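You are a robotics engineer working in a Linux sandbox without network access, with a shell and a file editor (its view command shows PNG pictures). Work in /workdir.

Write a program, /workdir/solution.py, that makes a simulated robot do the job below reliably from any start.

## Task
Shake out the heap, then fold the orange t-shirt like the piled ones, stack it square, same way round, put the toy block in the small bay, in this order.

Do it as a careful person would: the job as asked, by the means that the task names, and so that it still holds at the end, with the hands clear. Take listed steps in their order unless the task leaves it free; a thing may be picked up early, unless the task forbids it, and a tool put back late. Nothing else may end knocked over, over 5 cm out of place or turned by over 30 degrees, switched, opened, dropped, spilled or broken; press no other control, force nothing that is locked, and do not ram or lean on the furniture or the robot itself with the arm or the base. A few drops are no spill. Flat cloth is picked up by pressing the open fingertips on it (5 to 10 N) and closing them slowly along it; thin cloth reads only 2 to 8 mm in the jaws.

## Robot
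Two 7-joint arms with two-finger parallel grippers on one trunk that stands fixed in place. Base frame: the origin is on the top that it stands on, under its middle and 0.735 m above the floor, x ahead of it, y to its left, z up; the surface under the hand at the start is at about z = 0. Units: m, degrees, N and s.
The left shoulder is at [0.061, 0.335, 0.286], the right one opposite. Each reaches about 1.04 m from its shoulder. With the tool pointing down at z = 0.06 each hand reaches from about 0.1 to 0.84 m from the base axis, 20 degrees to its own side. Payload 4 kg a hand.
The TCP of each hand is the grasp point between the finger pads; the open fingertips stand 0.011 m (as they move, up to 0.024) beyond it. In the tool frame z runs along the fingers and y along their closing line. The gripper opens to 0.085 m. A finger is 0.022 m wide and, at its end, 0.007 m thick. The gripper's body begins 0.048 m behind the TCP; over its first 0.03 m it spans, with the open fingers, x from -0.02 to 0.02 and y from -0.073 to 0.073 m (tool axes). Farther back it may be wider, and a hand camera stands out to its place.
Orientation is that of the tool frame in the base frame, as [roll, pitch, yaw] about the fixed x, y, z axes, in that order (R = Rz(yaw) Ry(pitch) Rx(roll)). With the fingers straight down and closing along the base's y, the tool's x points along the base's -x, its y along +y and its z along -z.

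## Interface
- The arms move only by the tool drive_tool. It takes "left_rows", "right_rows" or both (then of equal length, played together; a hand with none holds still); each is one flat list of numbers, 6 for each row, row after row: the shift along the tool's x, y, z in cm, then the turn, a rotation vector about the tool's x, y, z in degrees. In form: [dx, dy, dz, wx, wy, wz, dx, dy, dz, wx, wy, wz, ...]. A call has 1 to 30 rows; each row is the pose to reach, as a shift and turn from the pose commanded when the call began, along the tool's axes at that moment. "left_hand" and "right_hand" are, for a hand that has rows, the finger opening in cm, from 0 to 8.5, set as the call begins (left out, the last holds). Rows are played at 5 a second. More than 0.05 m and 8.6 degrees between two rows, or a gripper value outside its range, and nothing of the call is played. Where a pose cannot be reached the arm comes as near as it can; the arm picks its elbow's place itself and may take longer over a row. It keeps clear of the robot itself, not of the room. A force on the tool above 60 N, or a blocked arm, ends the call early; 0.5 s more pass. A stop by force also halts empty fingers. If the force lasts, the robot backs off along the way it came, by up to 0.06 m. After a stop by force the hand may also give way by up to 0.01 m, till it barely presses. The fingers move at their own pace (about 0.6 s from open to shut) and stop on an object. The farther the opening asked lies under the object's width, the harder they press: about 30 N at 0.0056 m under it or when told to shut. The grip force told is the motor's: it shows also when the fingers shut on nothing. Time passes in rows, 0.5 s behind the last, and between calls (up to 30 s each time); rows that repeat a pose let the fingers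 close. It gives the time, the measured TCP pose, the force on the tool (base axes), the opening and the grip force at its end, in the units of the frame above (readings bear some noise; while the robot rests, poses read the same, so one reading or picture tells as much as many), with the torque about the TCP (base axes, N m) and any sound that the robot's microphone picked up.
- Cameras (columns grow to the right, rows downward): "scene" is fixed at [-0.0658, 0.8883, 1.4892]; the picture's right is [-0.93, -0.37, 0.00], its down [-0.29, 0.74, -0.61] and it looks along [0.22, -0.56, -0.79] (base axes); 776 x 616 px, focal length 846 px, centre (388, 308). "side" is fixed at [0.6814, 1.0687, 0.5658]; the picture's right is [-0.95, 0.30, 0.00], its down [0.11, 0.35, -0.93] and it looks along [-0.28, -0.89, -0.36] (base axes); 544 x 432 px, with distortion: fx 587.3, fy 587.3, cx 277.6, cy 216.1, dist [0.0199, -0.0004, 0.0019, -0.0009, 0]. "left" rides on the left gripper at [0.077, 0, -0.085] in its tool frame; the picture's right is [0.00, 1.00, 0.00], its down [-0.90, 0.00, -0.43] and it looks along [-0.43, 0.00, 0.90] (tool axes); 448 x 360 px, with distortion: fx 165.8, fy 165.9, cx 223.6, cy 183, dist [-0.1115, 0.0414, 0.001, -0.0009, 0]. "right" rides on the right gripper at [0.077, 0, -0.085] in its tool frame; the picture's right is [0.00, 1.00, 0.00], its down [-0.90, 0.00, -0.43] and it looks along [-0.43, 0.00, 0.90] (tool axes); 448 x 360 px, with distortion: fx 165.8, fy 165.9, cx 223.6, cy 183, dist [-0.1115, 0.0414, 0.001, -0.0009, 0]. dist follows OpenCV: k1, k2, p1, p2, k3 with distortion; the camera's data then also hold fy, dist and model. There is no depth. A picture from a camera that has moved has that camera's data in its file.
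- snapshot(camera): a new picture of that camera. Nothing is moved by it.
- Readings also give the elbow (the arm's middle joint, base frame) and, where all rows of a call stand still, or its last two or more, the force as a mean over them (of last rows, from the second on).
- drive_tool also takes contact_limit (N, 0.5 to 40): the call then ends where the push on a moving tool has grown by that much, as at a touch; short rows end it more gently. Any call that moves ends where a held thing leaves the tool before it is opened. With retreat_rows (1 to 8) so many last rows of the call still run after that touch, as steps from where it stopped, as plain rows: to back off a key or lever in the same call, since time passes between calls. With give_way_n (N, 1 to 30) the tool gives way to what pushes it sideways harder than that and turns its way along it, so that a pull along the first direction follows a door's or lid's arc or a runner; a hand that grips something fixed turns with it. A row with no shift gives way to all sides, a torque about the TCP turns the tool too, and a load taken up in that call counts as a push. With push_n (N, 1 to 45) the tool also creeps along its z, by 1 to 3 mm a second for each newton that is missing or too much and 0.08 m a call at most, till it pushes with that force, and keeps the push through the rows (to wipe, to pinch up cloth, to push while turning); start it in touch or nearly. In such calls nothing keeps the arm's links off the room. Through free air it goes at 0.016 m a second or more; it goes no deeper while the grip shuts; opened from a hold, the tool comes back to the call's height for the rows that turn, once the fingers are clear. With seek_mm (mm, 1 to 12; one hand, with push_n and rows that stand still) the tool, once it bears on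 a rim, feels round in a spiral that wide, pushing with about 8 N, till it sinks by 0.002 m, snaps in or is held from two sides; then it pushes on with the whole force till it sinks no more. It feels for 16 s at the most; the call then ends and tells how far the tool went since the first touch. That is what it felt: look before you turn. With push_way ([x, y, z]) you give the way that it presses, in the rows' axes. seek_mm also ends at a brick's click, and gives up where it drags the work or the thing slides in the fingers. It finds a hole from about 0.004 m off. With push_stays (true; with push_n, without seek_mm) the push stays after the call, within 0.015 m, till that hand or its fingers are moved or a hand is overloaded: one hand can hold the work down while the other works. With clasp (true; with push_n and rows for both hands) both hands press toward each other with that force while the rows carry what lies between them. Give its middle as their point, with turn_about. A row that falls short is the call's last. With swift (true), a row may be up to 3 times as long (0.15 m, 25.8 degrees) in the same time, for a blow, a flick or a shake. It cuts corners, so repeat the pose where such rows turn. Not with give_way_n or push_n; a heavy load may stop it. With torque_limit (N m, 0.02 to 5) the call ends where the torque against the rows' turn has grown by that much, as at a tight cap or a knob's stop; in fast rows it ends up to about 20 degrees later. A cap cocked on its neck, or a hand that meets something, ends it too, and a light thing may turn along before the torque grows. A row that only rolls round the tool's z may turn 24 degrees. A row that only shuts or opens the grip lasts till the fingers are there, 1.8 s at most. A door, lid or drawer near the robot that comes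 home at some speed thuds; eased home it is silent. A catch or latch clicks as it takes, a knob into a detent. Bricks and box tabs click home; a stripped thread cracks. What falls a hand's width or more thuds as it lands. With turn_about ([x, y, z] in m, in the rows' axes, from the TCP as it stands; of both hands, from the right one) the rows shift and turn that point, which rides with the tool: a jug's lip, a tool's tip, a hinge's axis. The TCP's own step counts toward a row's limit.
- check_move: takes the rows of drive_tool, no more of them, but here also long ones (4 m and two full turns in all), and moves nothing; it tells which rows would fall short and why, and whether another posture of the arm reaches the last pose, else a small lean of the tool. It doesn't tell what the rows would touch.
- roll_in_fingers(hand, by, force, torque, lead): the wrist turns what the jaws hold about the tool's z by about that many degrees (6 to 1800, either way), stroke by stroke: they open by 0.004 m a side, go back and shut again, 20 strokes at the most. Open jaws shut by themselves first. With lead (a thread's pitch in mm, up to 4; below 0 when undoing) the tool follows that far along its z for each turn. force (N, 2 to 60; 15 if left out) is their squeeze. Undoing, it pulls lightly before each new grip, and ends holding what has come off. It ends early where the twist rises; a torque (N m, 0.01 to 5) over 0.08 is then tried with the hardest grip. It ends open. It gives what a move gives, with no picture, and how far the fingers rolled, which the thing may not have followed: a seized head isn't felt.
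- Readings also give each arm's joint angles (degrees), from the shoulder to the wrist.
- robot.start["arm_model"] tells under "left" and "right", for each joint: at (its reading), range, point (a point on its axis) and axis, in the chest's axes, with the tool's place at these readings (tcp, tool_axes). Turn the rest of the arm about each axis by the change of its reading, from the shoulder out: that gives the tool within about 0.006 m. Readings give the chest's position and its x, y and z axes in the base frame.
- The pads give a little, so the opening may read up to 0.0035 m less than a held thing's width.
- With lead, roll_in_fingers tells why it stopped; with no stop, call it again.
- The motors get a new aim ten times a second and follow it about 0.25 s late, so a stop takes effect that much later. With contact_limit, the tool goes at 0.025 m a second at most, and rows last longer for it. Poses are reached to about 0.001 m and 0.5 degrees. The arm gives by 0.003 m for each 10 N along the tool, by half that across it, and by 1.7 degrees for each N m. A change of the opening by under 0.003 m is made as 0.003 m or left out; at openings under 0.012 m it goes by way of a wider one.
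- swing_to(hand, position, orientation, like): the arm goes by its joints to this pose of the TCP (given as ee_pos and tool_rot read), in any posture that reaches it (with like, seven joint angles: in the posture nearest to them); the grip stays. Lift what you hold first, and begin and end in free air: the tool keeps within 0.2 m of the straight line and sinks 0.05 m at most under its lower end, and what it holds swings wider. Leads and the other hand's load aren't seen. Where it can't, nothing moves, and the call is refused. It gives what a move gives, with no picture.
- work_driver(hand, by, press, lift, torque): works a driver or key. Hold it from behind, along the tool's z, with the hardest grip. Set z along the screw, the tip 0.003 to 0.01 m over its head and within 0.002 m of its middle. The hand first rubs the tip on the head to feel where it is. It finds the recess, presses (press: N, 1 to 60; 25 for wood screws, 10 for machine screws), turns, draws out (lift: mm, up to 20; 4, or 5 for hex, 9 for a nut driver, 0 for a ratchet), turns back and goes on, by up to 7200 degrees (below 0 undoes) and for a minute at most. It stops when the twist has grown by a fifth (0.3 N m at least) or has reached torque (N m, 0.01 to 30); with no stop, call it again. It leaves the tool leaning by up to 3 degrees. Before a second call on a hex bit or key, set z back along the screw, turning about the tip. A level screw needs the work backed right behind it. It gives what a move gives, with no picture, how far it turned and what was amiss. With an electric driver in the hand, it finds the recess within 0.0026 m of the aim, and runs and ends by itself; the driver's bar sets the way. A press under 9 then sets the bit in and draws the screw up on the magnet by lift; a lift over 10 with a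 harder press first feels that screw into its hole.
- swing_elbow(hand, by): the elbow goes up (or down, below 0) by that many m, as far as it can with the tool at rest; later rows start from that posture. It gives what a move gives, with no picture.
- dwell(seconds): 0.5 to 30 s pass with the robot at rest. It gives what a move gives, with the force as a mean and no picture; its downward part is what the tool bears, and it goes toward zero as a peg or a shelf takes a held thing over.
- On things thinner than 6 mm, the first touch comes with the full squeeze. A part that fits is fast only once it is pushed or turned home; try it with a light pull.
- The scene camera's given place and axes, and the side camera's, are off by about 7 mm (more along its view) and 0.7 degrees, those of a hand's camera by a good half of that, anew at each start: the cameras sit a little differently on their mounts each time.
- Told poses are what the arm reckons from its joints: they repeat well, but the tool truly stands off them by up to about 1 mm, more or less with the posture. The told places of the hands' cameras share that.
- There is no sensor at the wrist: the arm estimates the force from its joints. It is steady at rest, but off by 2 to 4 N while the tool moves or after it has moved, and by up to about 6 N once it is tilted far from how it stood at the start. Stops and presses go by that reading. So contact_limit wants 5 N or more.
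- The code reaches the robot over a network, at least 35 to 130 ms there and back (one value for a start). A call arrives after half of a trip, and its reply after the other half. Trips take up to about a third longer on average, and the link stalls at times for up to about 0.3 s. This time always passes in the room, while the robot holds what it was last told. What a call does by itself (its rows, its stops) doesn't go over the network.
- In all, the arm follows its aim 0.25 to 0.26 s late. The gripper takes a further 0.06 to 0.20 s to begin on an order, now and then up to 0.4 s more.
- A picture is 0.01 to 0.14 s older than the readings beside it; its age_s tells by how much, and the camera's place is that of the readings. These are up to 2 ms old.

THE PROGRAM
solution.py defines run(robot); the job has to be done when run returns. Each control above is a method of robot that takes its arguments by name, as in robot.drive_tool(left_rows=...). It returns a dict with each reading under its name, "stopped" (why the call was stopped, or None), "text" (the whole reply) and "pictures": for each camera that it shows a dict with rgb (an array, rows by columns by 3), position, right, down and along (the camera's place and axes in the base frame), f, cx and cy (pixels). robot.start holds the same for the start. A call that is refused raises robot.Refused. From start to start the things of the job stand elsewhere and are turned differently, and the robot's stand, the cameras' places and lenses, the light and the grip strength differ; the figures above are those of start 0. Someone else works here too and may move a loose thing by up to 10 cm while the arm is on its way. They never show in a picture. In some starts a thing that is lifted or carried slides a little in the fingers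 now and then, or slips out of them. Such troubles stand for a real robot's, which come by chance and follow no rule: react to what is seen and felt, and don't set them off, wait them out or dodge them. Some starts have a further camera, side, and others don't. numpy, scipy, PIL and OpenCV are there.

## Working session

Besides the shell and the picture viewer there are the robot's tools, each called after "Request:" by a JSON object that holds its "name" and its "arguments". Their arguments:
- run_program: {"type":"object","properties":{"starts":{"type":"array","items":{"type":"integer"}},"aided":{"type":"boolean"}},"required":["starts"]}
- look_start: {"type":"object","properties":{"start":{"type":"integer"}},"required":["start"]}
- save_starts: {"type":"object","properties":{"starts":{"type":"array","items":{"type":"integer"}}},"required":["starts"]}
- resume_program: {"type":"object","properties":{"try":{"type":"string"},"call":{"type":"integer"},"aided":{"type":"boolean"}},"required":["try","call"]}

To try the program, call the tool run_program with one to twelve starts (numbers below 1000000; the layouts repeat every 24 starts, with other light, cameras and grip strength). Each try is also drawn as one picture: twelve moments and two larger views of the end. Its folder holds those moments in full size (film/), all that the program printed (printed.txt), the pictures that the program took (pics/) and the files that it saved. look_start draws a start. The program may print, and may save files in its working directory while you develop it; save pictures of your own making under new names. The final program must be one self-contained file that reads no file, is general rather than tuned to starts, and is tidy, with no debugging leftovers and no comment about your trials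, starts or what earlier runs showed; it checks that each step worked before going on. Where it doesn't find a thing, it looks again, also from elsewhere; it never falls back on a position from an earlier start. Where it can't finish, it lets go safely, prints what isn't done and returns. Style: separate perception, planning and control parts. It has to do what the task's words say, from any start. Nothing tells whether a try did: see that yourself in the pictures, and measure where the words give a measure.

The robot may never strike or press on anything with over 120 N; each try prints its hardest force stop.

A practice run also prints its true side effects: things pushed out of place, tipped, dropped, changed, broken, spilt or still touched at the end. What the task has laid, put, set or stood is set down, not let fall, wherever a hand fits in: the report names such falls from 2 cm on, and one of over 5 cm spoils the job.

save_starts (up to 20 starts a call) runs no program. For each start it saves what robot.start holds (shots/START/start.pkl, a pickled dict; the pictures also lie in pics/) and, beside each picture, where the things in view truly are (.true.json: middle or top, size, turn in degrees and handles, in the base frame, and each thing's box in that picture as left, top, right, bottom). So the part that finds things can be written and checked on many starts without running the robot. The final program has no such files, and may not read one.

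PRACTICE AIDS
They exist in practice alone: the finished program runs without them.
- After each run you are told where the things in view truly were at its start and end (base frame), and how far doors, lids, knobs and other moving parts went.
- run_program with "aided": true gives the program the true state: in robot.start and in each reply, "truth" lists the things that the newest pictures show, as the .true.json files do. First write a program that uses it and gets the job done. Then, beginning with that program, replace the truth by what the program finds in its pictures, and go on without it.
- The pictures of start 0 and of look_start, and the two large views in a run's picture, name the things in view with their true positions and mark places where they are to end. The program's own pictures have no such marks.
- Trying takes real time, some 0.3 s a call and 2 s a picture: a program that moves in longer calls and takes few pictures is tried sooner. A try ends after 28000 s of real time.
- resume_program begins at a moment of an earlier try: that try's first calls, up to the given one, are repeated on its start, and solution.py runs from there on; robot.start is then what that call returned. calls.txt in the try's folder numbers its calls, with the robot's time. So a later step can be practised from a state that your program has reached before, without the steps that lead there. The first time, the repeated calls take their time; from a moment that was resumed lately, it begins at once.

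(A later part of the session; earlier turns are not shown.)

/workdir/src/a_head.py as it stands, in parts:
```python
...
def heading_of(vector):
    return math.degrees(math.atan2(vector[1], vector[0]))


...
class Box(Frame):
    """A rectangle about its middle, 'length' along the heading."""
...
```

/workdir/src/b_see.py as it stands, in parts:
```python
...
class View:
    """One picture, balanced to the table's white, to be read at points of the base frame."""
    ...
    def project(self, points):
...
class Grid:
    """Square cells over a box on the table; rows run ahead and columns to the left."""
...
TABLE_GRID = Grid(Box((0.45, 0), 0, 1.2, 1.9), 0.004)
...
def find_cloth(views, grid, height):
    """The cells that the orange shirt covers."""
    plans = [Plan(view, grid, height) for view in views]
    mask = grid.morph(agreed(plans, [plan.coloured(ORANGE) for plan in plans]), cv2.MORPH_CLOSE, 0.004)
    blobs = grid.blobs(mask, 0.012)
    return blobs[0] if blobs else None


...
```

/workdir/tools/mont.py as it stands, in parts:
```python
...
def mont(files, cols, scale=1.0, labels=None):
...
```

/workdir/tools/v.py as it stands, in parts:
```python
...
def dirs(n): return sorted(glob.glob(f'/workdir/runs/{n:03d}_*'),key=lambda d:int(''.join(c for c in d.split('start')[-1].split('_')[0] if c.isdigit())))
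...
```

Request:
{"name": "run_program", "arguments": {"starts": [15,24,49,80,99,133,156,185,202,235,245,284], "aided": true}}

```text
start 15: the program ran to its end; ended at 146 s after 56 calls; force stops 0; side effects: none; picture: runs/009_start15/film.png
truly, at the start (base frame, m): orange t-shirt middle [0.62, 0.034, 0.032], its own corners (two of the hem, then the upper outer ends) [[0.542, 0.021, 0.001], [0.613, 0.037, 0.001], [0.679, -0.059, 0.001], [0.557, 0.104, 0.001]], the middle of its top edge [0.706, 0.02, 0.005], 20% lying open; toy block middle [0.385, 0.367, 0.02], turned -74.0 degrees; small bay top [0.243, -0.357, 0.005], turned -92.0 degrees; folded teal t-shirt middle [0.413, -0.359, 0.036], turned -91.0 degrees; folded blue t-shirt middle [0.424, -0.369, 0.015], turned -93.0 degrees; memory tray middle [0.382, -0.362, 0.009], turned -92.0 degrees; blue towel middle [0.727, -0.367, 0.01], its own corners [[0.596, -0.551, 0.001], [0.817, -0.59, 0.001], [0.802, -0.139, 0.001], [0.628, -0.177, 0.001]], 59% lying open
truly, at the end (base frame, m): orange t-shirt middle [0.384, -0.357, 0.069], its own corners (two of the hem, then the upper outer ends) [[0.346, -0.449, 0.046], [0.469, -0.42, 0.056], [0.39, -0.404, 0.061], [0.401, -0.313, 0.051]], the middle of its top edge [0.487, -0.328, 0.048], 24% lying open; toy block middle [0.385, 0.367, 0.02], turned -74.0 degrees; small bay top [0.243, -0.357, 0.005], turned -92.0 degrees; folded teal t-shirt middle [0.413, -0.359, 0.036], turned -91.0 degrees; folded blue t-shirt middle [0.424, -0.369, 0.015], turned -93.0 degrees; memory tray middle [0.382, -0.362, 0.009], turned -92.0 degrees

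start 24: the program ran to its end; ended at 143 s after 56 calls; force stops 0; side effects: none; picture: runs/009_start24/film.png
truly, at the start (base frame, m): orange t-shirt middle [0.646, -0.04, 0.032], its own corners (two of the hem, then the upper outer ends) [[0.567, -0.034, 0.001], [0.64, -0.036, 0.001], [0.682, -0.145, 0.001], [0.602, 0.043, 0.001]], the middle of its top edge [0.726, -0.074, 0.005], 21% lying open; toy block middle [0.347, 0.271, 0.02], turned -72.0 degrees; small bay top [0.247, -0.442, 0.005], turned -83.0 degrees; folded teal t-shirt middle [0.415, -0.418, 0.036], turned -82.0 degrees; folded blue t-shirt middle [0.429, -0.42, 0.015], turned -85.0 degrees; memory tray middle [0.385, -0.425, 0.009], turned -83.0 degrees
truly, at the end (base frame, m): orange t-shirt middle [0.379, -0.392, 0.052], its own corners (two of the hem, then the upper outer ends) [[0.332, -0.271, 0.012], [0.37, -0.281, 0.023], [0.367, -0.499, 0.048], [0.407, -0.349, 0.062]], the middle of its top edge [0.515, -0.434, 0.048], 39% lying open; toy block middle [0.347, 0.271, 0.02], turned -72.0 degrees; small bay top [0.247, -0.442, 0.005], turned -83.0 degrees; folded teal t-shirt middle [0.415, -0.418, 0.036], turned -82.0 degrees; folded blue t-shirt middle [0.429, -0.42, 0.015], turned -85.0 degrees; memory tray middle [0.385, -0.425, 0.009], turned -83.0 degrees

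start 49: the program crashed; ended at 91 s after 37 calls; force stops 0; side effects: none; picture: runs/009_start49/film.png
truly, at the start (base frame, m): orange t-shirt middle [0.698, 0.218, 0.032], its own corners (two of the hem, then the upper outer ends) [[0.62, 0.207, 0.001], [0.691, 0.221, 0.001], [0.755, 0.123, 0.001], [0.638, 0.29, 0.001]], the middle of its top edge [0.784, 0.201, 0.005], 20% lying open; toy block middle [0.369, 0.419, 0.02], turned -85.0 degrees; small bay top [0.234, -0.377, 0.005], turned -78.0 degrees; folded teal t-shirt middle [0.399, -0.337, 0.036], turned -76.0 degrees; folded blue t-shirt middle [0.413, -0.336, 0.015], turned -79.0 degrees; memory tray middle [0.37, -0.347, 0.009], turned -78.0 degrees
truly, at the end (base frame, m): orange t-shirt middle [0.469, 0.139, 0.014], its own corners (two of the hem, then the upper outer ends) [[0.623, 0.232, 0.025], [0.646, 0.162, 0.013], [0.386, 0.113, 0.053], [0.389, 0.075, 0.016]], the middle of its top edge [0.473, 0.175, 0.006], 36% lying open; toy block middle [0.369, 0.419, 0.02], turned -85.0 degrees; small bay top [0.234, -0.377, 0.005], turned -78.0 degrees
truly, parts that move: brown shipping box left bottom flap turns from 90 (shut) to 0 (open) degrees: 0 at the start, 0 to 0 on the way, 0 at the end; brown shipping box front bottom flap turns from 90 (shut) to 0 (open) degrees: 0 at the start, 0 to 0 on the way, 0 at the end; brown shipping box back bottom flap turns from 90 (shut) to 0 (open) degrees: 0 at the start, 0 to 0 on the way, 0 at the end
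Traceback (most recent call last):
  File "solution.py", line 859, in run
    log('s3', F(strip), 'widths', [round(np.ptp(loc[abs(loc[:, 0] - a) < 0.005, 1]), 3) for a in np.linspace(-0.17, 0.18, 6)])
                                         ~~~~~~^^^^^^^^^^^^^^^^^^^^^^^^^^^^^^^^^^^^
ValueError: zero-size array to reduction operation maximum which has no identity

start 80: the program crashed; ended at 135 s after 50 calls; force stops 0; side effects: child tee is still touched; pressed on back wall right with the arm or base; picture: runs/009_start80/film.png
truly, at the start (base frame, m): orange t-shirt middle [0.581, 0.02, 0.032], its own corners (two of the hem, then the upper outer ends) [[0.507, -0.01, 0.001], [0.573, 0.021, 0.001], [0.659, -0.058, 0.001], [0.504, 0.075, 0.001]], the middle of its top edge [0.668, 0.025, 0.005], 21% lying open; toy block middle [0.314, 0.282, 0.02], turned -72.0 degrees; small bay top [0.189, -0.429, 0.005], turned -81.0 degrees; folded teal t-shirt middle [0.357, -0.4, 0.036], turned -80.0 degrees; folded blue t-shirt middle [0.371, -0.4, 0.015], turned -83.0 degrees; memory tray middle [0.327, -0.408, 0.009], turned -81.0 degrees; blue towel middle [0.677, -0.417, 0.01], its own corners [[0.546, -0.601, 0.001], [0.767, -0.64, 0.001], [0.752, -0.189, 0.001], [0.578, -0.227, 0.001]], 59% lying open; packet of drawing pins middle [0.825, -0.266, 0.021], turned -87.0 degrees
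truly, at the end (base frame, m): orange t-shirt middle [0.363, -0.2, 0.088], its own corners (two of the hem, then the upper outer ends) [[0.404, -0.102, 0.015], [0.446, -0.137, 0.012], [0.386, -0.234, 0.113], [0.433, -0.208, 0.026]], the middle of its top edge [0.416, -0.244, 0.194], 21% lying open; toy block middle [0.314, 0.282, 0.02], turned -72.0 degrees; small bay top [0.189, -0.429, 0.005], turned -81.0 degrees; folded teal t-shirt middle [0.357, -0.4, 0.036], turned -80.0 degrees; folded blue t-shirt middle [0.371, -0.4, 0.015], turned -83.0 degrees; memory tray middle [0.327, -0.408, 0.009], turned -81.0 degrees
Traceback (most recent call last):
  File "solution.py", line 866, in run
    do('stack', stack(packet, edges, pile), True)
    ~~^^^^^^^^^^^^^^^^^^^^^^^^^^^^^^^^^^^^^^^^^^^
  File "solution.py", line 830, in do
    for grip in arms.play(motion[:cut[-1]]): pass
                ~~~~~~~~~^^^^^^^^^^^^^^^^^^
  File "solution.py", line 770, in play
    self.drive(self.rows(run), **options)
    ~~~~~~~~~~^^^^^^^^^^^^^^^^^^^^^^^^^^^
  File "solution.py", line 744, in drive
    raise Setback(self.reading["stopped"] or "a hand fell short of its path")
<run_path>.Setback: stopped in row 22 (right hand): the arm was blocked (upper arm on something outside); the commanded pose is now the measured one

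start 99: the program ran to its end; ended at 142 s after 56 calls; force stops 0; side effects: none; picture: runs/009_start99/film.png
truly, at the start (base frame, m): orange t-shirt middle [0.709, 0.169, 0.032], its own corners (two of the hem, then the upper outer ends) [[0.632, 0.151, 0.001], [0.702, 0.171, 0.001], [0.774, 0.08, 0.001], [0.643, 0.235, 0.001]], the middle of its top edge [0.796, 0.16, 0.005], 20% lying open; toy block middle [0.388, 0.463, 0.02], turned -97.0 degrees; small bay top [0.234, -0.313, 0.005], turned -68.0 degrees; folded teal t-shirt middle [0.39, -0.246, 0.036], turned -67.0 degrees; folded blue t-shirt middle [0.403, -0.25, 0.015], turned -69.0 degrees; memory tray middle [0.363, -0.261, 0.009], turned -68.0 degrees
truly, at the end (base frame, m): orange t-shirt middle [0.337, -0.094, 0.03], its own corners (two of the hem, then the upper outer ends) [[0.314, 0.021, 0.01], [0.363, 0.019, 0.01], [0.319, -0.057, 0.006], [0.274, -0.094, 0.033]], the middle of its top edge [0.372, -0.112, 0.042], 25% lying open; toy block middle [0.388, 0.463, 0.02], turned -97.0 degrees; small bay top [0.234, -0.313, 0.005], turned -68.0 degrees; folded teal t-shirt middle [0.39, -0.246, 0.036], turned -67.0 degrees; folded blue t-shirt middle [0.403, -0.25, 0.015], turned -69.0 degrees; memory tray middle [0.363, -0.261, 0.009], turned -68.0 degrees

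start 133: the program crashed; ended at 89 s after 37 calls; force stops 0; side effects: none; picture: runs/009_start133/film.png
truly, at the start (base frame, m): orange t-shirt middle [0.646, -0.011, 0.032], its own corners (two of the hem, then the upper outer ends) [[0.568, 0.003, 0.001], [0.64, -0.006, 0.001], [0.672, -0.118, 0.001], [0.61, 0.077, 0.001]], the middle of its top edge [0.723, -0.051, 0.005], 20% lying open; toy block middle [0.389, 0.256, 0.02], turned -108.0 degrees; small bay top [0.238, -0.431, 0.005], turned -108.0 degrees; folded teal t-shirt middle [0.401, -0.48, 0.036], turned -107.0 degrees; folded blue t-shirt middle [0.407, -0.49, 0.015], turned -109.0 degrees; memory tray middle [0.37, -0.473, 0.009], turned -108.0 degrees; blue towel middle [0.727, -0.467, 0.01], its own corners [[0.596, -0.651, 0.001], [0.817, -0.69, 0.001], [0.802, -0.239, 0.001], [0.628, -0.277, 0.001]], 59% lying open
truly, at the end (base frame, m): orange t-shirt middle [0.407, -0.018, 0.014], its own corners (two of the hem, then the upper outer ends) [[0.55, 0.111, 0.021], [0.573, 0.053, 0.019], [0.352, -0.054, 0.067], [0.327, -0.087, 0.019]], the middle of its top edge [0.399, 0.015, 0.006], 37% lying open; toy block middle [0.389, 0.256, 0.02], turned -108.0 degrees; small bay top [0.238, -0.431, 0.005], turned -108.0 degrees
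Traceback (most recent call last):
  File "solution.py", line 859, in run
    log('s3', F(strip), 'widths', [round(np.ptp(loc[abs(loc[:, 0] - a) < 0.005, 1]), 3) for a in np.linspace(-0.17, 0.18, 6)])
                                         ~~~~~~^^^^^^^^^^^^^^^^^^^^^^^^^^^^^^^^^^^^
ValueError: zero-size array to reduction operation maximum which has no identity

start 156: the program crashed; ended at 94 s after 37 calls; force stops 0; side effects: none; picture: runs/009_start156/film.png
truly, at the start (base frame, m): orange t-shirt middle [0.687, 0.152, 0.032], its own corners (two of the hem, then the upper outer ends) [[0.608, 0.145, 0.001], [0.68, 0.156, 0.001], [0.74, 0.056, 0.001], [0.629, 0.227, 0.001]], the middle of its top edge [0.771, 0.133, 0.005], 20% lying open; toy block middle [0.383, 0.411, 0.02], turned -107.0 degrees; small bay top [0.218, -0.324, 0.005], turned -104.0 degrees; folded teal t-shirt middle [0.384, -0.362, 0.036], turned -103.0 degrees; folded blue t-shirt middle [0.392, -0.374, 0.015], turned -105.0 degrees; memory tray middle [0.353, -0.357, 0.009], turned -104.0 degrees
truly, at the end (base frame, m): orange t-shirt middle [0.43, 0.04, 0.015], its own corners (two of the hem, then the upper outer ends) [[0.572, 0.004, 0.027], [0.577, -0.075, 0.012], [0.376, 0.088, 0.059], [0.33, 0.056, 0.022]], the middle of its top edge [0.444, 0.054, 0.006], 34% lying open; toy block middle [0.383, 0.411, 0.02], turned -107.0 degrees; small bay top [0.218, -0.324, 0.005], turned -104.0 degrees; folded teal t-shirt middle [0.384, -0.362, 0.036], turned -103.0 degrees
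truly, parts that move: brown shipping box left bottom flap turns from 90 (shut) to 0 (open) degrees: 0 at the start, 0 to 0 on the way, 0 at the end; brown shipping box front bottom flap turns from 90 (shut) to 0 (open) degrees: 0 at the start, 0 to 0 on the way, 0 at the end; brown shipping box back bottom flap turns from 90 (shut) to 0 (open) degrees: 0 at the start, 0 to 0 on the way, 0 at the end
Traceback (most recent call last):
  File "solution.py", line 859, in run
    log('s3', F(strip), 'widths', [round(np.ptp(loc[abs(loc[:, 0] - a) < 0.005, 1]), 3) for a in np.linspace(-0.17, 0.18, 6)])
                                         ~~~~~~^^^^^^^^^^^^^^^^^^^^^^^^^^^^^^^^^^^^
ValueError: zero-size array to reduction operation maximum which has no identity

start 185: the program crashed; ended at 3 s after 1 calls; force stops 0; side effects: none; picture: runs/009_start185/film.png
truly, at the start (base frame, m): orange t-shirt middle [0.63, 0.015, 0.032], its own corners (two of the hem, then the upper outer ends) [[0.556, -0.015, 0.001], [0.622, 0.016, 0.001], [0.709, -0.062, 0.001], [0.553, 0.07, 0.001]], the middle of its top edge [0.716, 0.021, 0.005], 21% lying open; toy block middle [0.336, 0.238, 0.02], turned -86.0 degrees; small bay top [0.175, -0.555, 0.005], turned -93.0 degrees; folded teal t-shirt middle [0.345, -0.562, 0.036], turned -92.0 degrees; folded blue t-shirt middle [0.355, -0.573, 0.015], turned -95.0 degrees; blue towel middle [0.677, -0.467, 0.01], its own corners [[0.546, -0.651, 0.001], [0.767, -0.69, 0.001], [0.752, -0.239, 0.001], [0.578, -0.277, 0.001]], 59% lying open; memory tray middle [0.314, -0.564, 0.009], turned -93.0 degrees; packet of paper clips middle [0.825, 0.023, 0.021], turned -87.0 degrees; packet of labels middle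 [0.821, 0.131, 0.025], turned -93.0 degrees; packet of rubber bands middle [0.829, -0.091, 0.03], turned -90.0 degrees
truly, at the end (base frame, m): orange t-shirt middle [0.63, 0.015, 0.032], its own corners (two of the hem, then the upper outer ends) [[0.556, -0.015, 0.001], [0.622, 0.016, 0.001], [0.709, -0.062, 0.001], [0.553, 0.07, 0.001]], the middle of its top edge [0.716, 0.021, 0.005], 21% lying open; toy block middle [0.336, 0.238, 0.02], turned -86.0 degrees; small bay top [0.175, -0.555, 0.005], turned -93.0 degrees; folded teal t-shirt middle [0.345, -0.562, 0.036], turned -92.0 degrees; blue towel middle [0.677, -0.467, 0.01], its own corners [[0.546, -0.651, 0.001], [0.767, -0.69, 0.001], [0.752, -0.239, 0.001], [0.578, -0.277, 0.001]], 59% lying open; folded blue t-shirt middle [0.355, -0.573, 0.015], turned -95.0 degrees; packet of labels middle [0.821, 0.131, 0.025], turned -93.0 degrees; packet of paper clips middle [0.825, 0.023, 0.021], turned -87.0 degrees; memory tray middle [0.314, -0.564, 0.009], turned -93.0 degrees; packet of rubber bands middle [0.829, -0.091, 0.03], turned -90.0 degrees
Traceback (most recent call last):
  File "solution.py", line 838, in run
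    views = look('heap', wall.at(min(ahead, -0.3), left), wall.heading)
  File "solution.py", line 834, in look
    robot.tag = name; do('look ' + name, [overview(middle, heading)]); v = [arms.view(h) for h in HANDS]
                      ~~^^^^^^^^^^^^^^^^^^^^^^^^^^^^^^^^^^^^^^^^^^^^^
  File "solution.py", line 832, in do
    for grip in arms.play(motion): pass
                ~~~~~~~~~^^^^^^^^
  File "solution.py", line 770, in play
    self.drive(self.rows(run), **options)
    ~~~~~~~~~~^^^^^^^^^^^^^^^^^^^^^^^^^^^
  File "solution.py", line 744, in drive
    raise Setback(self.reading["stopped"] or "a hand fell short of its path")
<run_path>.Setback: a hand fell short of its path

start 202: the program crashed; ended at 6 s after 1 calls; force stops 0; side effects: none; picture: runs/009_start202/film.png
truly, at the start (base frame, m): orange t-shirt middle [0.681, 0.275, 0.032], its own corners (two of the hem, then the upper outer ends) [[0.603, 0.288, 0.001], [0.675, 0.28, 0.001], [0.708, 0.169, 0.001], [0.644, 0.362, 0.001]], the middle of its top edge [0.758, 0.235, 0.005], 21% lying open; toy block middle [0.363, 0.556, 0.02], turned -99.0 degrees; small bay top [0.21, -0.212, 0.005], turned -89.0 degrees; folded teal t-shirt middle [0.38, -0.205, 0.036], turned -87.0 degrees; folded blue t-shirt middle [0.391, -0.211, 0.015], turned -90.0 degrees; memory tray middle [0.349, -0.209, 0.009], turned -89.0 degrees
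truly, at the end (base frame, m): orange t-shirt middle [0.681, 0.275, 0.032], its own corners (two of the hem, then the upper outer ends) [[0.603, 0.288, 0.001], [0.675, 0.28, 0.001], [0.708, 0.169, 0.001], [0.644, 0.362, 0.001]], the middle of its top edge [0.758, 0.235, 0.005], 21% lying open; toy block middle [0.363, 0.556, 0.02], turned -99.0 degrees; small bay top [0.21, -0.212, 0.005], turned -89.0 degrees; folded teal t-shirt middle [0.38, -0.205, 0.036], turned -87.0 degrees; folded blue t-shirt middle [0.391, -0.211, 0.015], turned -90.0 degrees; memory tray middle [0.349, -0.209, 0.009], turned -89.0 degrees
Traceback (most recent call last):
  File "solution.py", line 838, in run
    views = look('heap', wall.at(min(ahead, -0.3), left), wall.heading)
  File "solution.py", line 834, in look
    robot.tag = name; do('look ' + name, [overview(middle, heading)]); v = [arms.view(h) for h in HANDS]
                      ~~^^^^^^^^^^^^^^^^^^^^^^^^^^^^^^^^^^^^^^^^^^^^^
  File "solution.py", line 832, in do
    for grip in arms.play(motion): pass
                ~~~~~~~~~^^^^^^^^
  File "solution.py", line 770, in play
    self.drive(self.rows(run), **options)
    ~~~~~~~~~~^^^^^^^^^^^^^^^^^^^^^^^^^^^
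  File "solution.py", line 744, in drive
    raise Setback(self.reading["stopped"] or "a hand fell short of its path")
<run_path>.Setback: a hand fell short of its path

start 235: the program ran to its end; ended at 142 s after 56 calls; force stops 0; side effects: none; picture: runs/009_start235/film.png
truly, at the start (base frame, m): orange t-shirt middle [0.62, 0.02, 0.032], its own corners (two of the hem, then the upper outer ends) [[0.541, 0.017, 0.001], [0.613, 0.024, 0.001], [0.668, -0.079, 0.001], [0.566, 0.098, 0.001]], the middle of its top edge [0.704, -0.004, 0.005], 21% lying open; toy block middle [0.312, 0.286, 0.02], turned -95.0 degrees; small bay top [0.191, -0.437, 0.005], turned -85.0 degrees; folded teal t-shirt middle [0.36, -0.419, 0.036], turned -84.0 degrees; folded blue t-shirt middle [0.374, -0.422, 0.015], turned -86.0 degrees; memory tray middle [0.329, -0.425, 0.009], turned -85.0 degrees; blue towel middle [0.677, -0.417, 0.01], its own corners [[0.546, -0.601, 0.001], [0.767, -0.64, 0.001], [0.752, -0.189, 0.001], [0.578, -0.227, 0.001]], 59% lying open
truly, at the end (base frame, m): orange t-shirt middle [0.346, -0.432, 0.063], its own corners (two of the hem, then the upper outer ends) [[0.35, -0.47, 0.048], [0.424, -0.468, 0.048], [0.361, -0.445, 0.047], [0.294, -0.354, 0.047]], the middle of its top edge [0.461, -0.397, 0.048], 31% lying open; toy block middle [0.312, 0.286, 0.02], turned -95.0 degrees; small bay top [0.191, -0.437, 0.005], turned -85.0 degrees; folded teal t-shirt middle [0.36, -0.419, 0.036], turned -84.0 degrees; folded blue t-shirt middle [0.374, -0.421, 0.015], turned -86.0 degrees; memory tray middle [0.329, -0.425, 0.009], turned -85.0 degrees

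start 245: the program crashed; ended at 88 s after 37 calls; force stops 0; side effects: none; picture: runs/009_start245/film.png
truly, at the start (base frame, m): orange t-shirt middle [0.716, 0.005, 0.032], its own corners (two of the hem, then the upper outer ends) [[0.637, 0.004, 0.001], [0.71, 0.009, 0.001], [0.762, -0.095, 0.001], [0.664, 0.084, 0.001]], the middle of its top edge [0.799, -0.021, 0.005], 21% lying open; toy block middle [0.37, 0.342, 0.02], turned -108.0 degrees; small bay top [0.261, -0.289, 0.005], turned -111.0 degrees; folded teal t-shirt middle [0.421, -0.347, 0.036], turned -110.0 degrees; folded blue t-shirt middle [0.427, -0.356, 0.015], turned -113.0 degrees; memory tray middle [0.39, -0.339, 0.009], turned -111.0 degrees
truly, at the end (base frame, m): orange t-shirt middle [0.474, 0.159, 0.015], its own corners (two of the hem, then the upper outer ends) [[0.608, 0.281, 0.027], [0.652, 0.204, 0.018], [0.406, 0.14, 0.052], [0.396, 0.088, 0.027]], the middle of its top edge [0.475, 0.184, 0.006], 36% lying open; toy block middle [0.37, 0.342, 0.02], turned -108.0 degrees; small bay top [0.261, -0.289, 0.005], turned -111.0 degrees
Traceback (most recent call last):
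  File "solution.py", line 859, in run
    log('s3', F(strip), 'widths', [round(np.ptp(loc[abs(loc[:, 0] - a) < 0.005, 1]), 3) for a in np.linspace(-0.17, 0.18, 6)])
                                         ~~~~~~^^^^^^^^^^^^^^^^^^^^^^^^^^^^^^^^^^^^
ValueError: zero-size array to reduction operation maximum which has no identity

start 284: the program crashed; ended at 129 s after 50 calls; force stops 0; side effects: child tee is still touched; pressed on back wall right with the arm or base; picture: runs/009_start284/film.png
truly, at the start (base frame, m): orange t-shirt middle [0.633, 0.013, 0.032], its own corners (two of the hem, then the upper outer ends) [[0.555, 0.001, 0.001], [0.626, 0.016, 0.001], [0.691, -0.081, 0.001], [0.572, 0.084, 0.001]], the middle of its top edge [0.719, -0.003, 0.005], 20% lying open; toy block middle [0.387, 0.272, 0.02], turned -116.0 degrees; small bay top [0.267, -0.573, 0.005], turned -87.0 degrees; folded teal t-shirt middle [0.437, -0.561, 0.036], turned -86.0 degrees; blue towel middle [0.727, -0.417, 0.01], its own corners [[0.596, -0.601, 0.001], [0.817, -0.64, 0.001], [0.802, -0.189, 0.001], [0.628, -0.227, 0.001]], 59% lying open; folded blue t-shirt middle [0.451, -0.566, 0.015], turned -89.0 degrees; memory tray middle [0.406, -0.566, 0.009], turned -87.0 degrees
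truly, at the end (base frame, m): orange t-shirt middle [0.402, -0.169, 0.149], its own corners (two of the hem, then the upper outer ends) [[0.393, -0.065, 0.222], [0.429, -0.07, 0.042], [0.47, -0.212, 0.137], [0.444, -0.174, 0.085]], the middle of its top edge [0.502, -0.215, 0.187], 21% lying open; toy block middle [0.387, 0.272, 0.02], turned -116.0 degrees; small bay top [0.267, -0.573, 0.005], turned -87.0 degrees; folded teal t-shirt middle [0.437, -0.561, 0.036], turned -86.0 degrees; folded blue t-shirt middle [0.451, -0.566, 0.015], turned -89.0 degrees; memory tray middle [0.406, -0.566, 0.009], turned -87.0 degrees; blue towel middle [0.727, -0.417, 0.01], its own corners [[0.596, -0.601, 0.001], [0.817, -0.64, 0.001], [0.802, -0.189, 0.001], [0.628, -0.227, 0.001]], 59% lying open
Traceback (most recent call last):
  File "solution.py", line 866, in run
    do('stack', stack(packet, edges, pile), True)
    ~~^^^^^^^^^^^^^^^^^^^^^^^^^^^^^^^^^^^^^^^^^^^
  File "solution.py", line 830, in do
    for grip in arms.play(motion[:cut[-1]]): pass
                ~~~~~~~~~^^^^^^^^^^^^^^^^^^
  File "solution.py", line 770, in play
    self.drive(self.rows(run), **options)
    ~~~~~~~~~~^^^^^^^^^^^^^^^^^^^^^^^^^^^
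  File "solution.py", line 744, in drive
    raise Setback(self.reading["stopped"] or "a hand fell short of its path")
<run_path>.Setback: stopped in row 18 (right hand): the arm was blocked (upper arm on something outside); the commanded pose is now the measured one
```

```bash
cd /workdir; cat > tools/stages.py <<'E'
"""python -m tools.stages RUN tags [starts]: overhead views of the shirt at the tagged looks."""
from tools.s import *
S=mod()
def fused(d,tag,size=0.56,res=0.002,z=0.005,heading=None,centre=None):
    P=[pk(f) for f in sorted(glob.glob(f'{d}/{tag}_left.pkl')+glob.glob(f'{d}/{tag}_right.pkl'))]
    if not P: return None
    V=[S.View(p,0.03) for p in P]
    if centre is None:
        m=S.find_cloth(V,S.TABLE_GRID,z); centre=S.TABLE_GRID.points[m].mean(0) if m is not None else np.mean([p['position'][:2] for p in P],0)
    if heading is None: heading=S.heading_of(P[0]['position']-P[1]['position'])-90 if len(P)>1 else 0
    size=np.broadcast_to(size,2)
    g=S.Grid(S.Box(centre,heading,*size),res); X=np.dstack([g.points,np.full(g.points.shape[:2],z)]); out=np.zeros(X.shape); best=np.full(X.shape[:2],9.)
    for v in V:
        u,w=v.project(X); im=cv2.remap(v.camera['rgb'].astype(np.float32),u,w,cv2.INTER_CUBIC)*np.median(v.image/(v.camera['rgb']+4.),axis=(0,1))
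        dist=np.linalg.norm(X-v.position,axis=2)+(cv2.remap(v.clear,u,w,cv2.INTER_LINEAR)<0.99)-0.15*(v is V[-1]); k=dist<best; out[k]=im[k]; best=np.minimum(best,dist)
    return np.ascontiguousarray(np.clip(out*235,0,255).astype(np.uint8)[::-1,::-1,::-1])
if __name__=='__main__':
    run=int(sys.argv[1]); tags=sys.argv[2].split(','); res=float(sys.argv[3]); cols=int(sys.argv[4]); only=sys.argv[5:]
    ims=[];lab=[]
    for t in tags:
        for d in dirs(run):
            n=d.split('start')[-1]
            if only and n not in only: continue
            small=t[:2] in ('s4','s5','he')
            o=fused(d,t,0.34 if small else 0.54,res*(0.34/0.54 if small else 1),z=0.06 if t[:2]=='s5' else 0.015 if t[:2]=='s4' else 0.005)
            if o is not None: ims.append(o); lab.append(n+' '+t)
    cv2.imwrite('out/a.png',mont(ims,cols,1.0,lab))
E
python -m tools.stages 9 s1,s2,s3 0.003 10; for k in 15 24 49 80 99 133 156 235 245 284; do echo $k; grep -E '^(s1|s2|s3) ' runs/009_start$k/log.txt | sed 's/np.float64//g' | cut -c1-150; done
```

```text
15
s1 [0.645 0.192] 16.8 w 0.312 len 0.290 [0.367 0.108] 22.3 [-0.295  0.233] [-0.256 -0.216]
s2 [0.631 0.191] 17.4 w 0.310 len 0.398 [0.251 0.071] 15.3 [-0.309  0.229] [-0.307 -0.229]
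s3 [0.446 0.145] 15.6 0.392 x 0.169 widths [(0.165), (0.166), (0.17), (0.169), (0.168), (0.152)]
24
s1 [0.635 0.146] 29.5 w 0.324 len 0.285 [0.386 0.006] 35.0 [-0.298  0.235] [-0.249 -0.225]
s2 [0.613 0.136] 29.4 w 0.322 len 0.402 [ 0.263 -0.062] 26.8 [-0.317  0.228] [-0.305 -0.242]
s3 [0.433 0.056] 30.2 0.399 x 0.163 widths [(0.163), (0.166), (0.165), (0.164), (0.161), (0.154)]
49
s1 [0.636 0.187] 18.5 w 0.314 len 0.278 [0.373 0.099] 23.2 [-0.292  0.238] [-0.252 -0.211]
s2 [0.638 0.188] 19.2 w 0.317 len 0.270 [0.383 0.1  ] 22.1 [-0.281  0.238] [-0.252 -0.207]
80
s1 [0.533 0.205] 42.3 w 0.330 len 0.288 [0.32  0.011] 46.5 [-0.298  0.244] [-0.262 -0.217]
s2 [0.508 0.177] 42.1 w 0.327 len 0.404 [ 0.209 -0.094] 37.4 [-0.31   0.246] [-0.317 -0.227]
s3 [0.354 0.043] 40.0 0.408 x 0.185 widths [(0.175), (0.178), (0.183), (0.188), (0.19), (0.173)]
99
s1 [0.613 0.339] 42.2 w 0.319 len 0.282 [0.404 0.15 ] 46.8 [-0.3    0.233] [-0.253 -0.216]
s2 [0.608 0.337] 41.7 w 0.315 len 0.353 [0.344 0.102] 63.9 [-0.313  0.229] [-0.249 -0.198]
s3 [0.472 0.223] 44.9 0.357 x 0.166 widths [(0.105), (0.165), (0.17), (0.165), (0.16), (0.143)]
133
s1 [0.564 0.083] 36.8 w 0.313 len 0.276 [ 0.342 -0.083] 40.9 [-0.297  0.233] [-0.252 -0.212]
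s2 [0.565 0.084] 37.1 w 0.312 len 0.277 [ 0.344 -0.083] 41.6 [-0.295  0.233] [-0.253 -0.212]
156
s1 [ 0.583 -0.054] -29.0 w 0.321 len 0.274 [0.344 0.079] -22.8 [-0.262  0.234] [-0.252 -0.216]
s2 [ 0.583 -0.054] -29.0 w 0.320 len 0.273 [0.344 0.079] -23.1 [-0.26   0.234] [-0.251 -0.216]
235
s1 [0.563 0.163] 37.5 w 0.318 len 0.281 [ 0.34  -0.008] 39.4 [-0.28   0.238] [-0.26  -0.213]
s2 [0.548 0.145] 36.1 w 0.316 len 0.396 [ 0.228 -0.089] 31.3 [-0.291  0.233] [-0.312 -0.225]
s3 [0.393 0.031] 33.4 0.395 x 0.180 widths [(0.172), (0.176), (0.18), (0.184), (0.183), (0.161)]
245
s1 [0.637 0.243] 31.6 w 0.314 len 0.280 [0.398 0.096] 34.7 [-0.282  0.235] [-0.257 -0.213]
s2 [0.636 0.242] 31.5 w 0.316 len 0.276 [0.401 0.098] 33.5 [-0.275  0.234] [-0.257 -0.212]
284
s1 [0.587 0.095] 36.0 w 0.319 len 0.288 [ 0.353 -0.075] 41.1 [-0.297  0.237] [-0.255 -0.218]
s2 [0.551 0.08 ] 38.4 w 0.317 len 0.411 [ 0.229 -0.176] 34.9 [-0.317  0.233] [-0.315 -0.232]
s3 [ 0.389 -0.042] 35.7 0.412 x 0.181 widths [(0.176), (0.182), (0.185), (0.183), (0.178), (0.172)]
```

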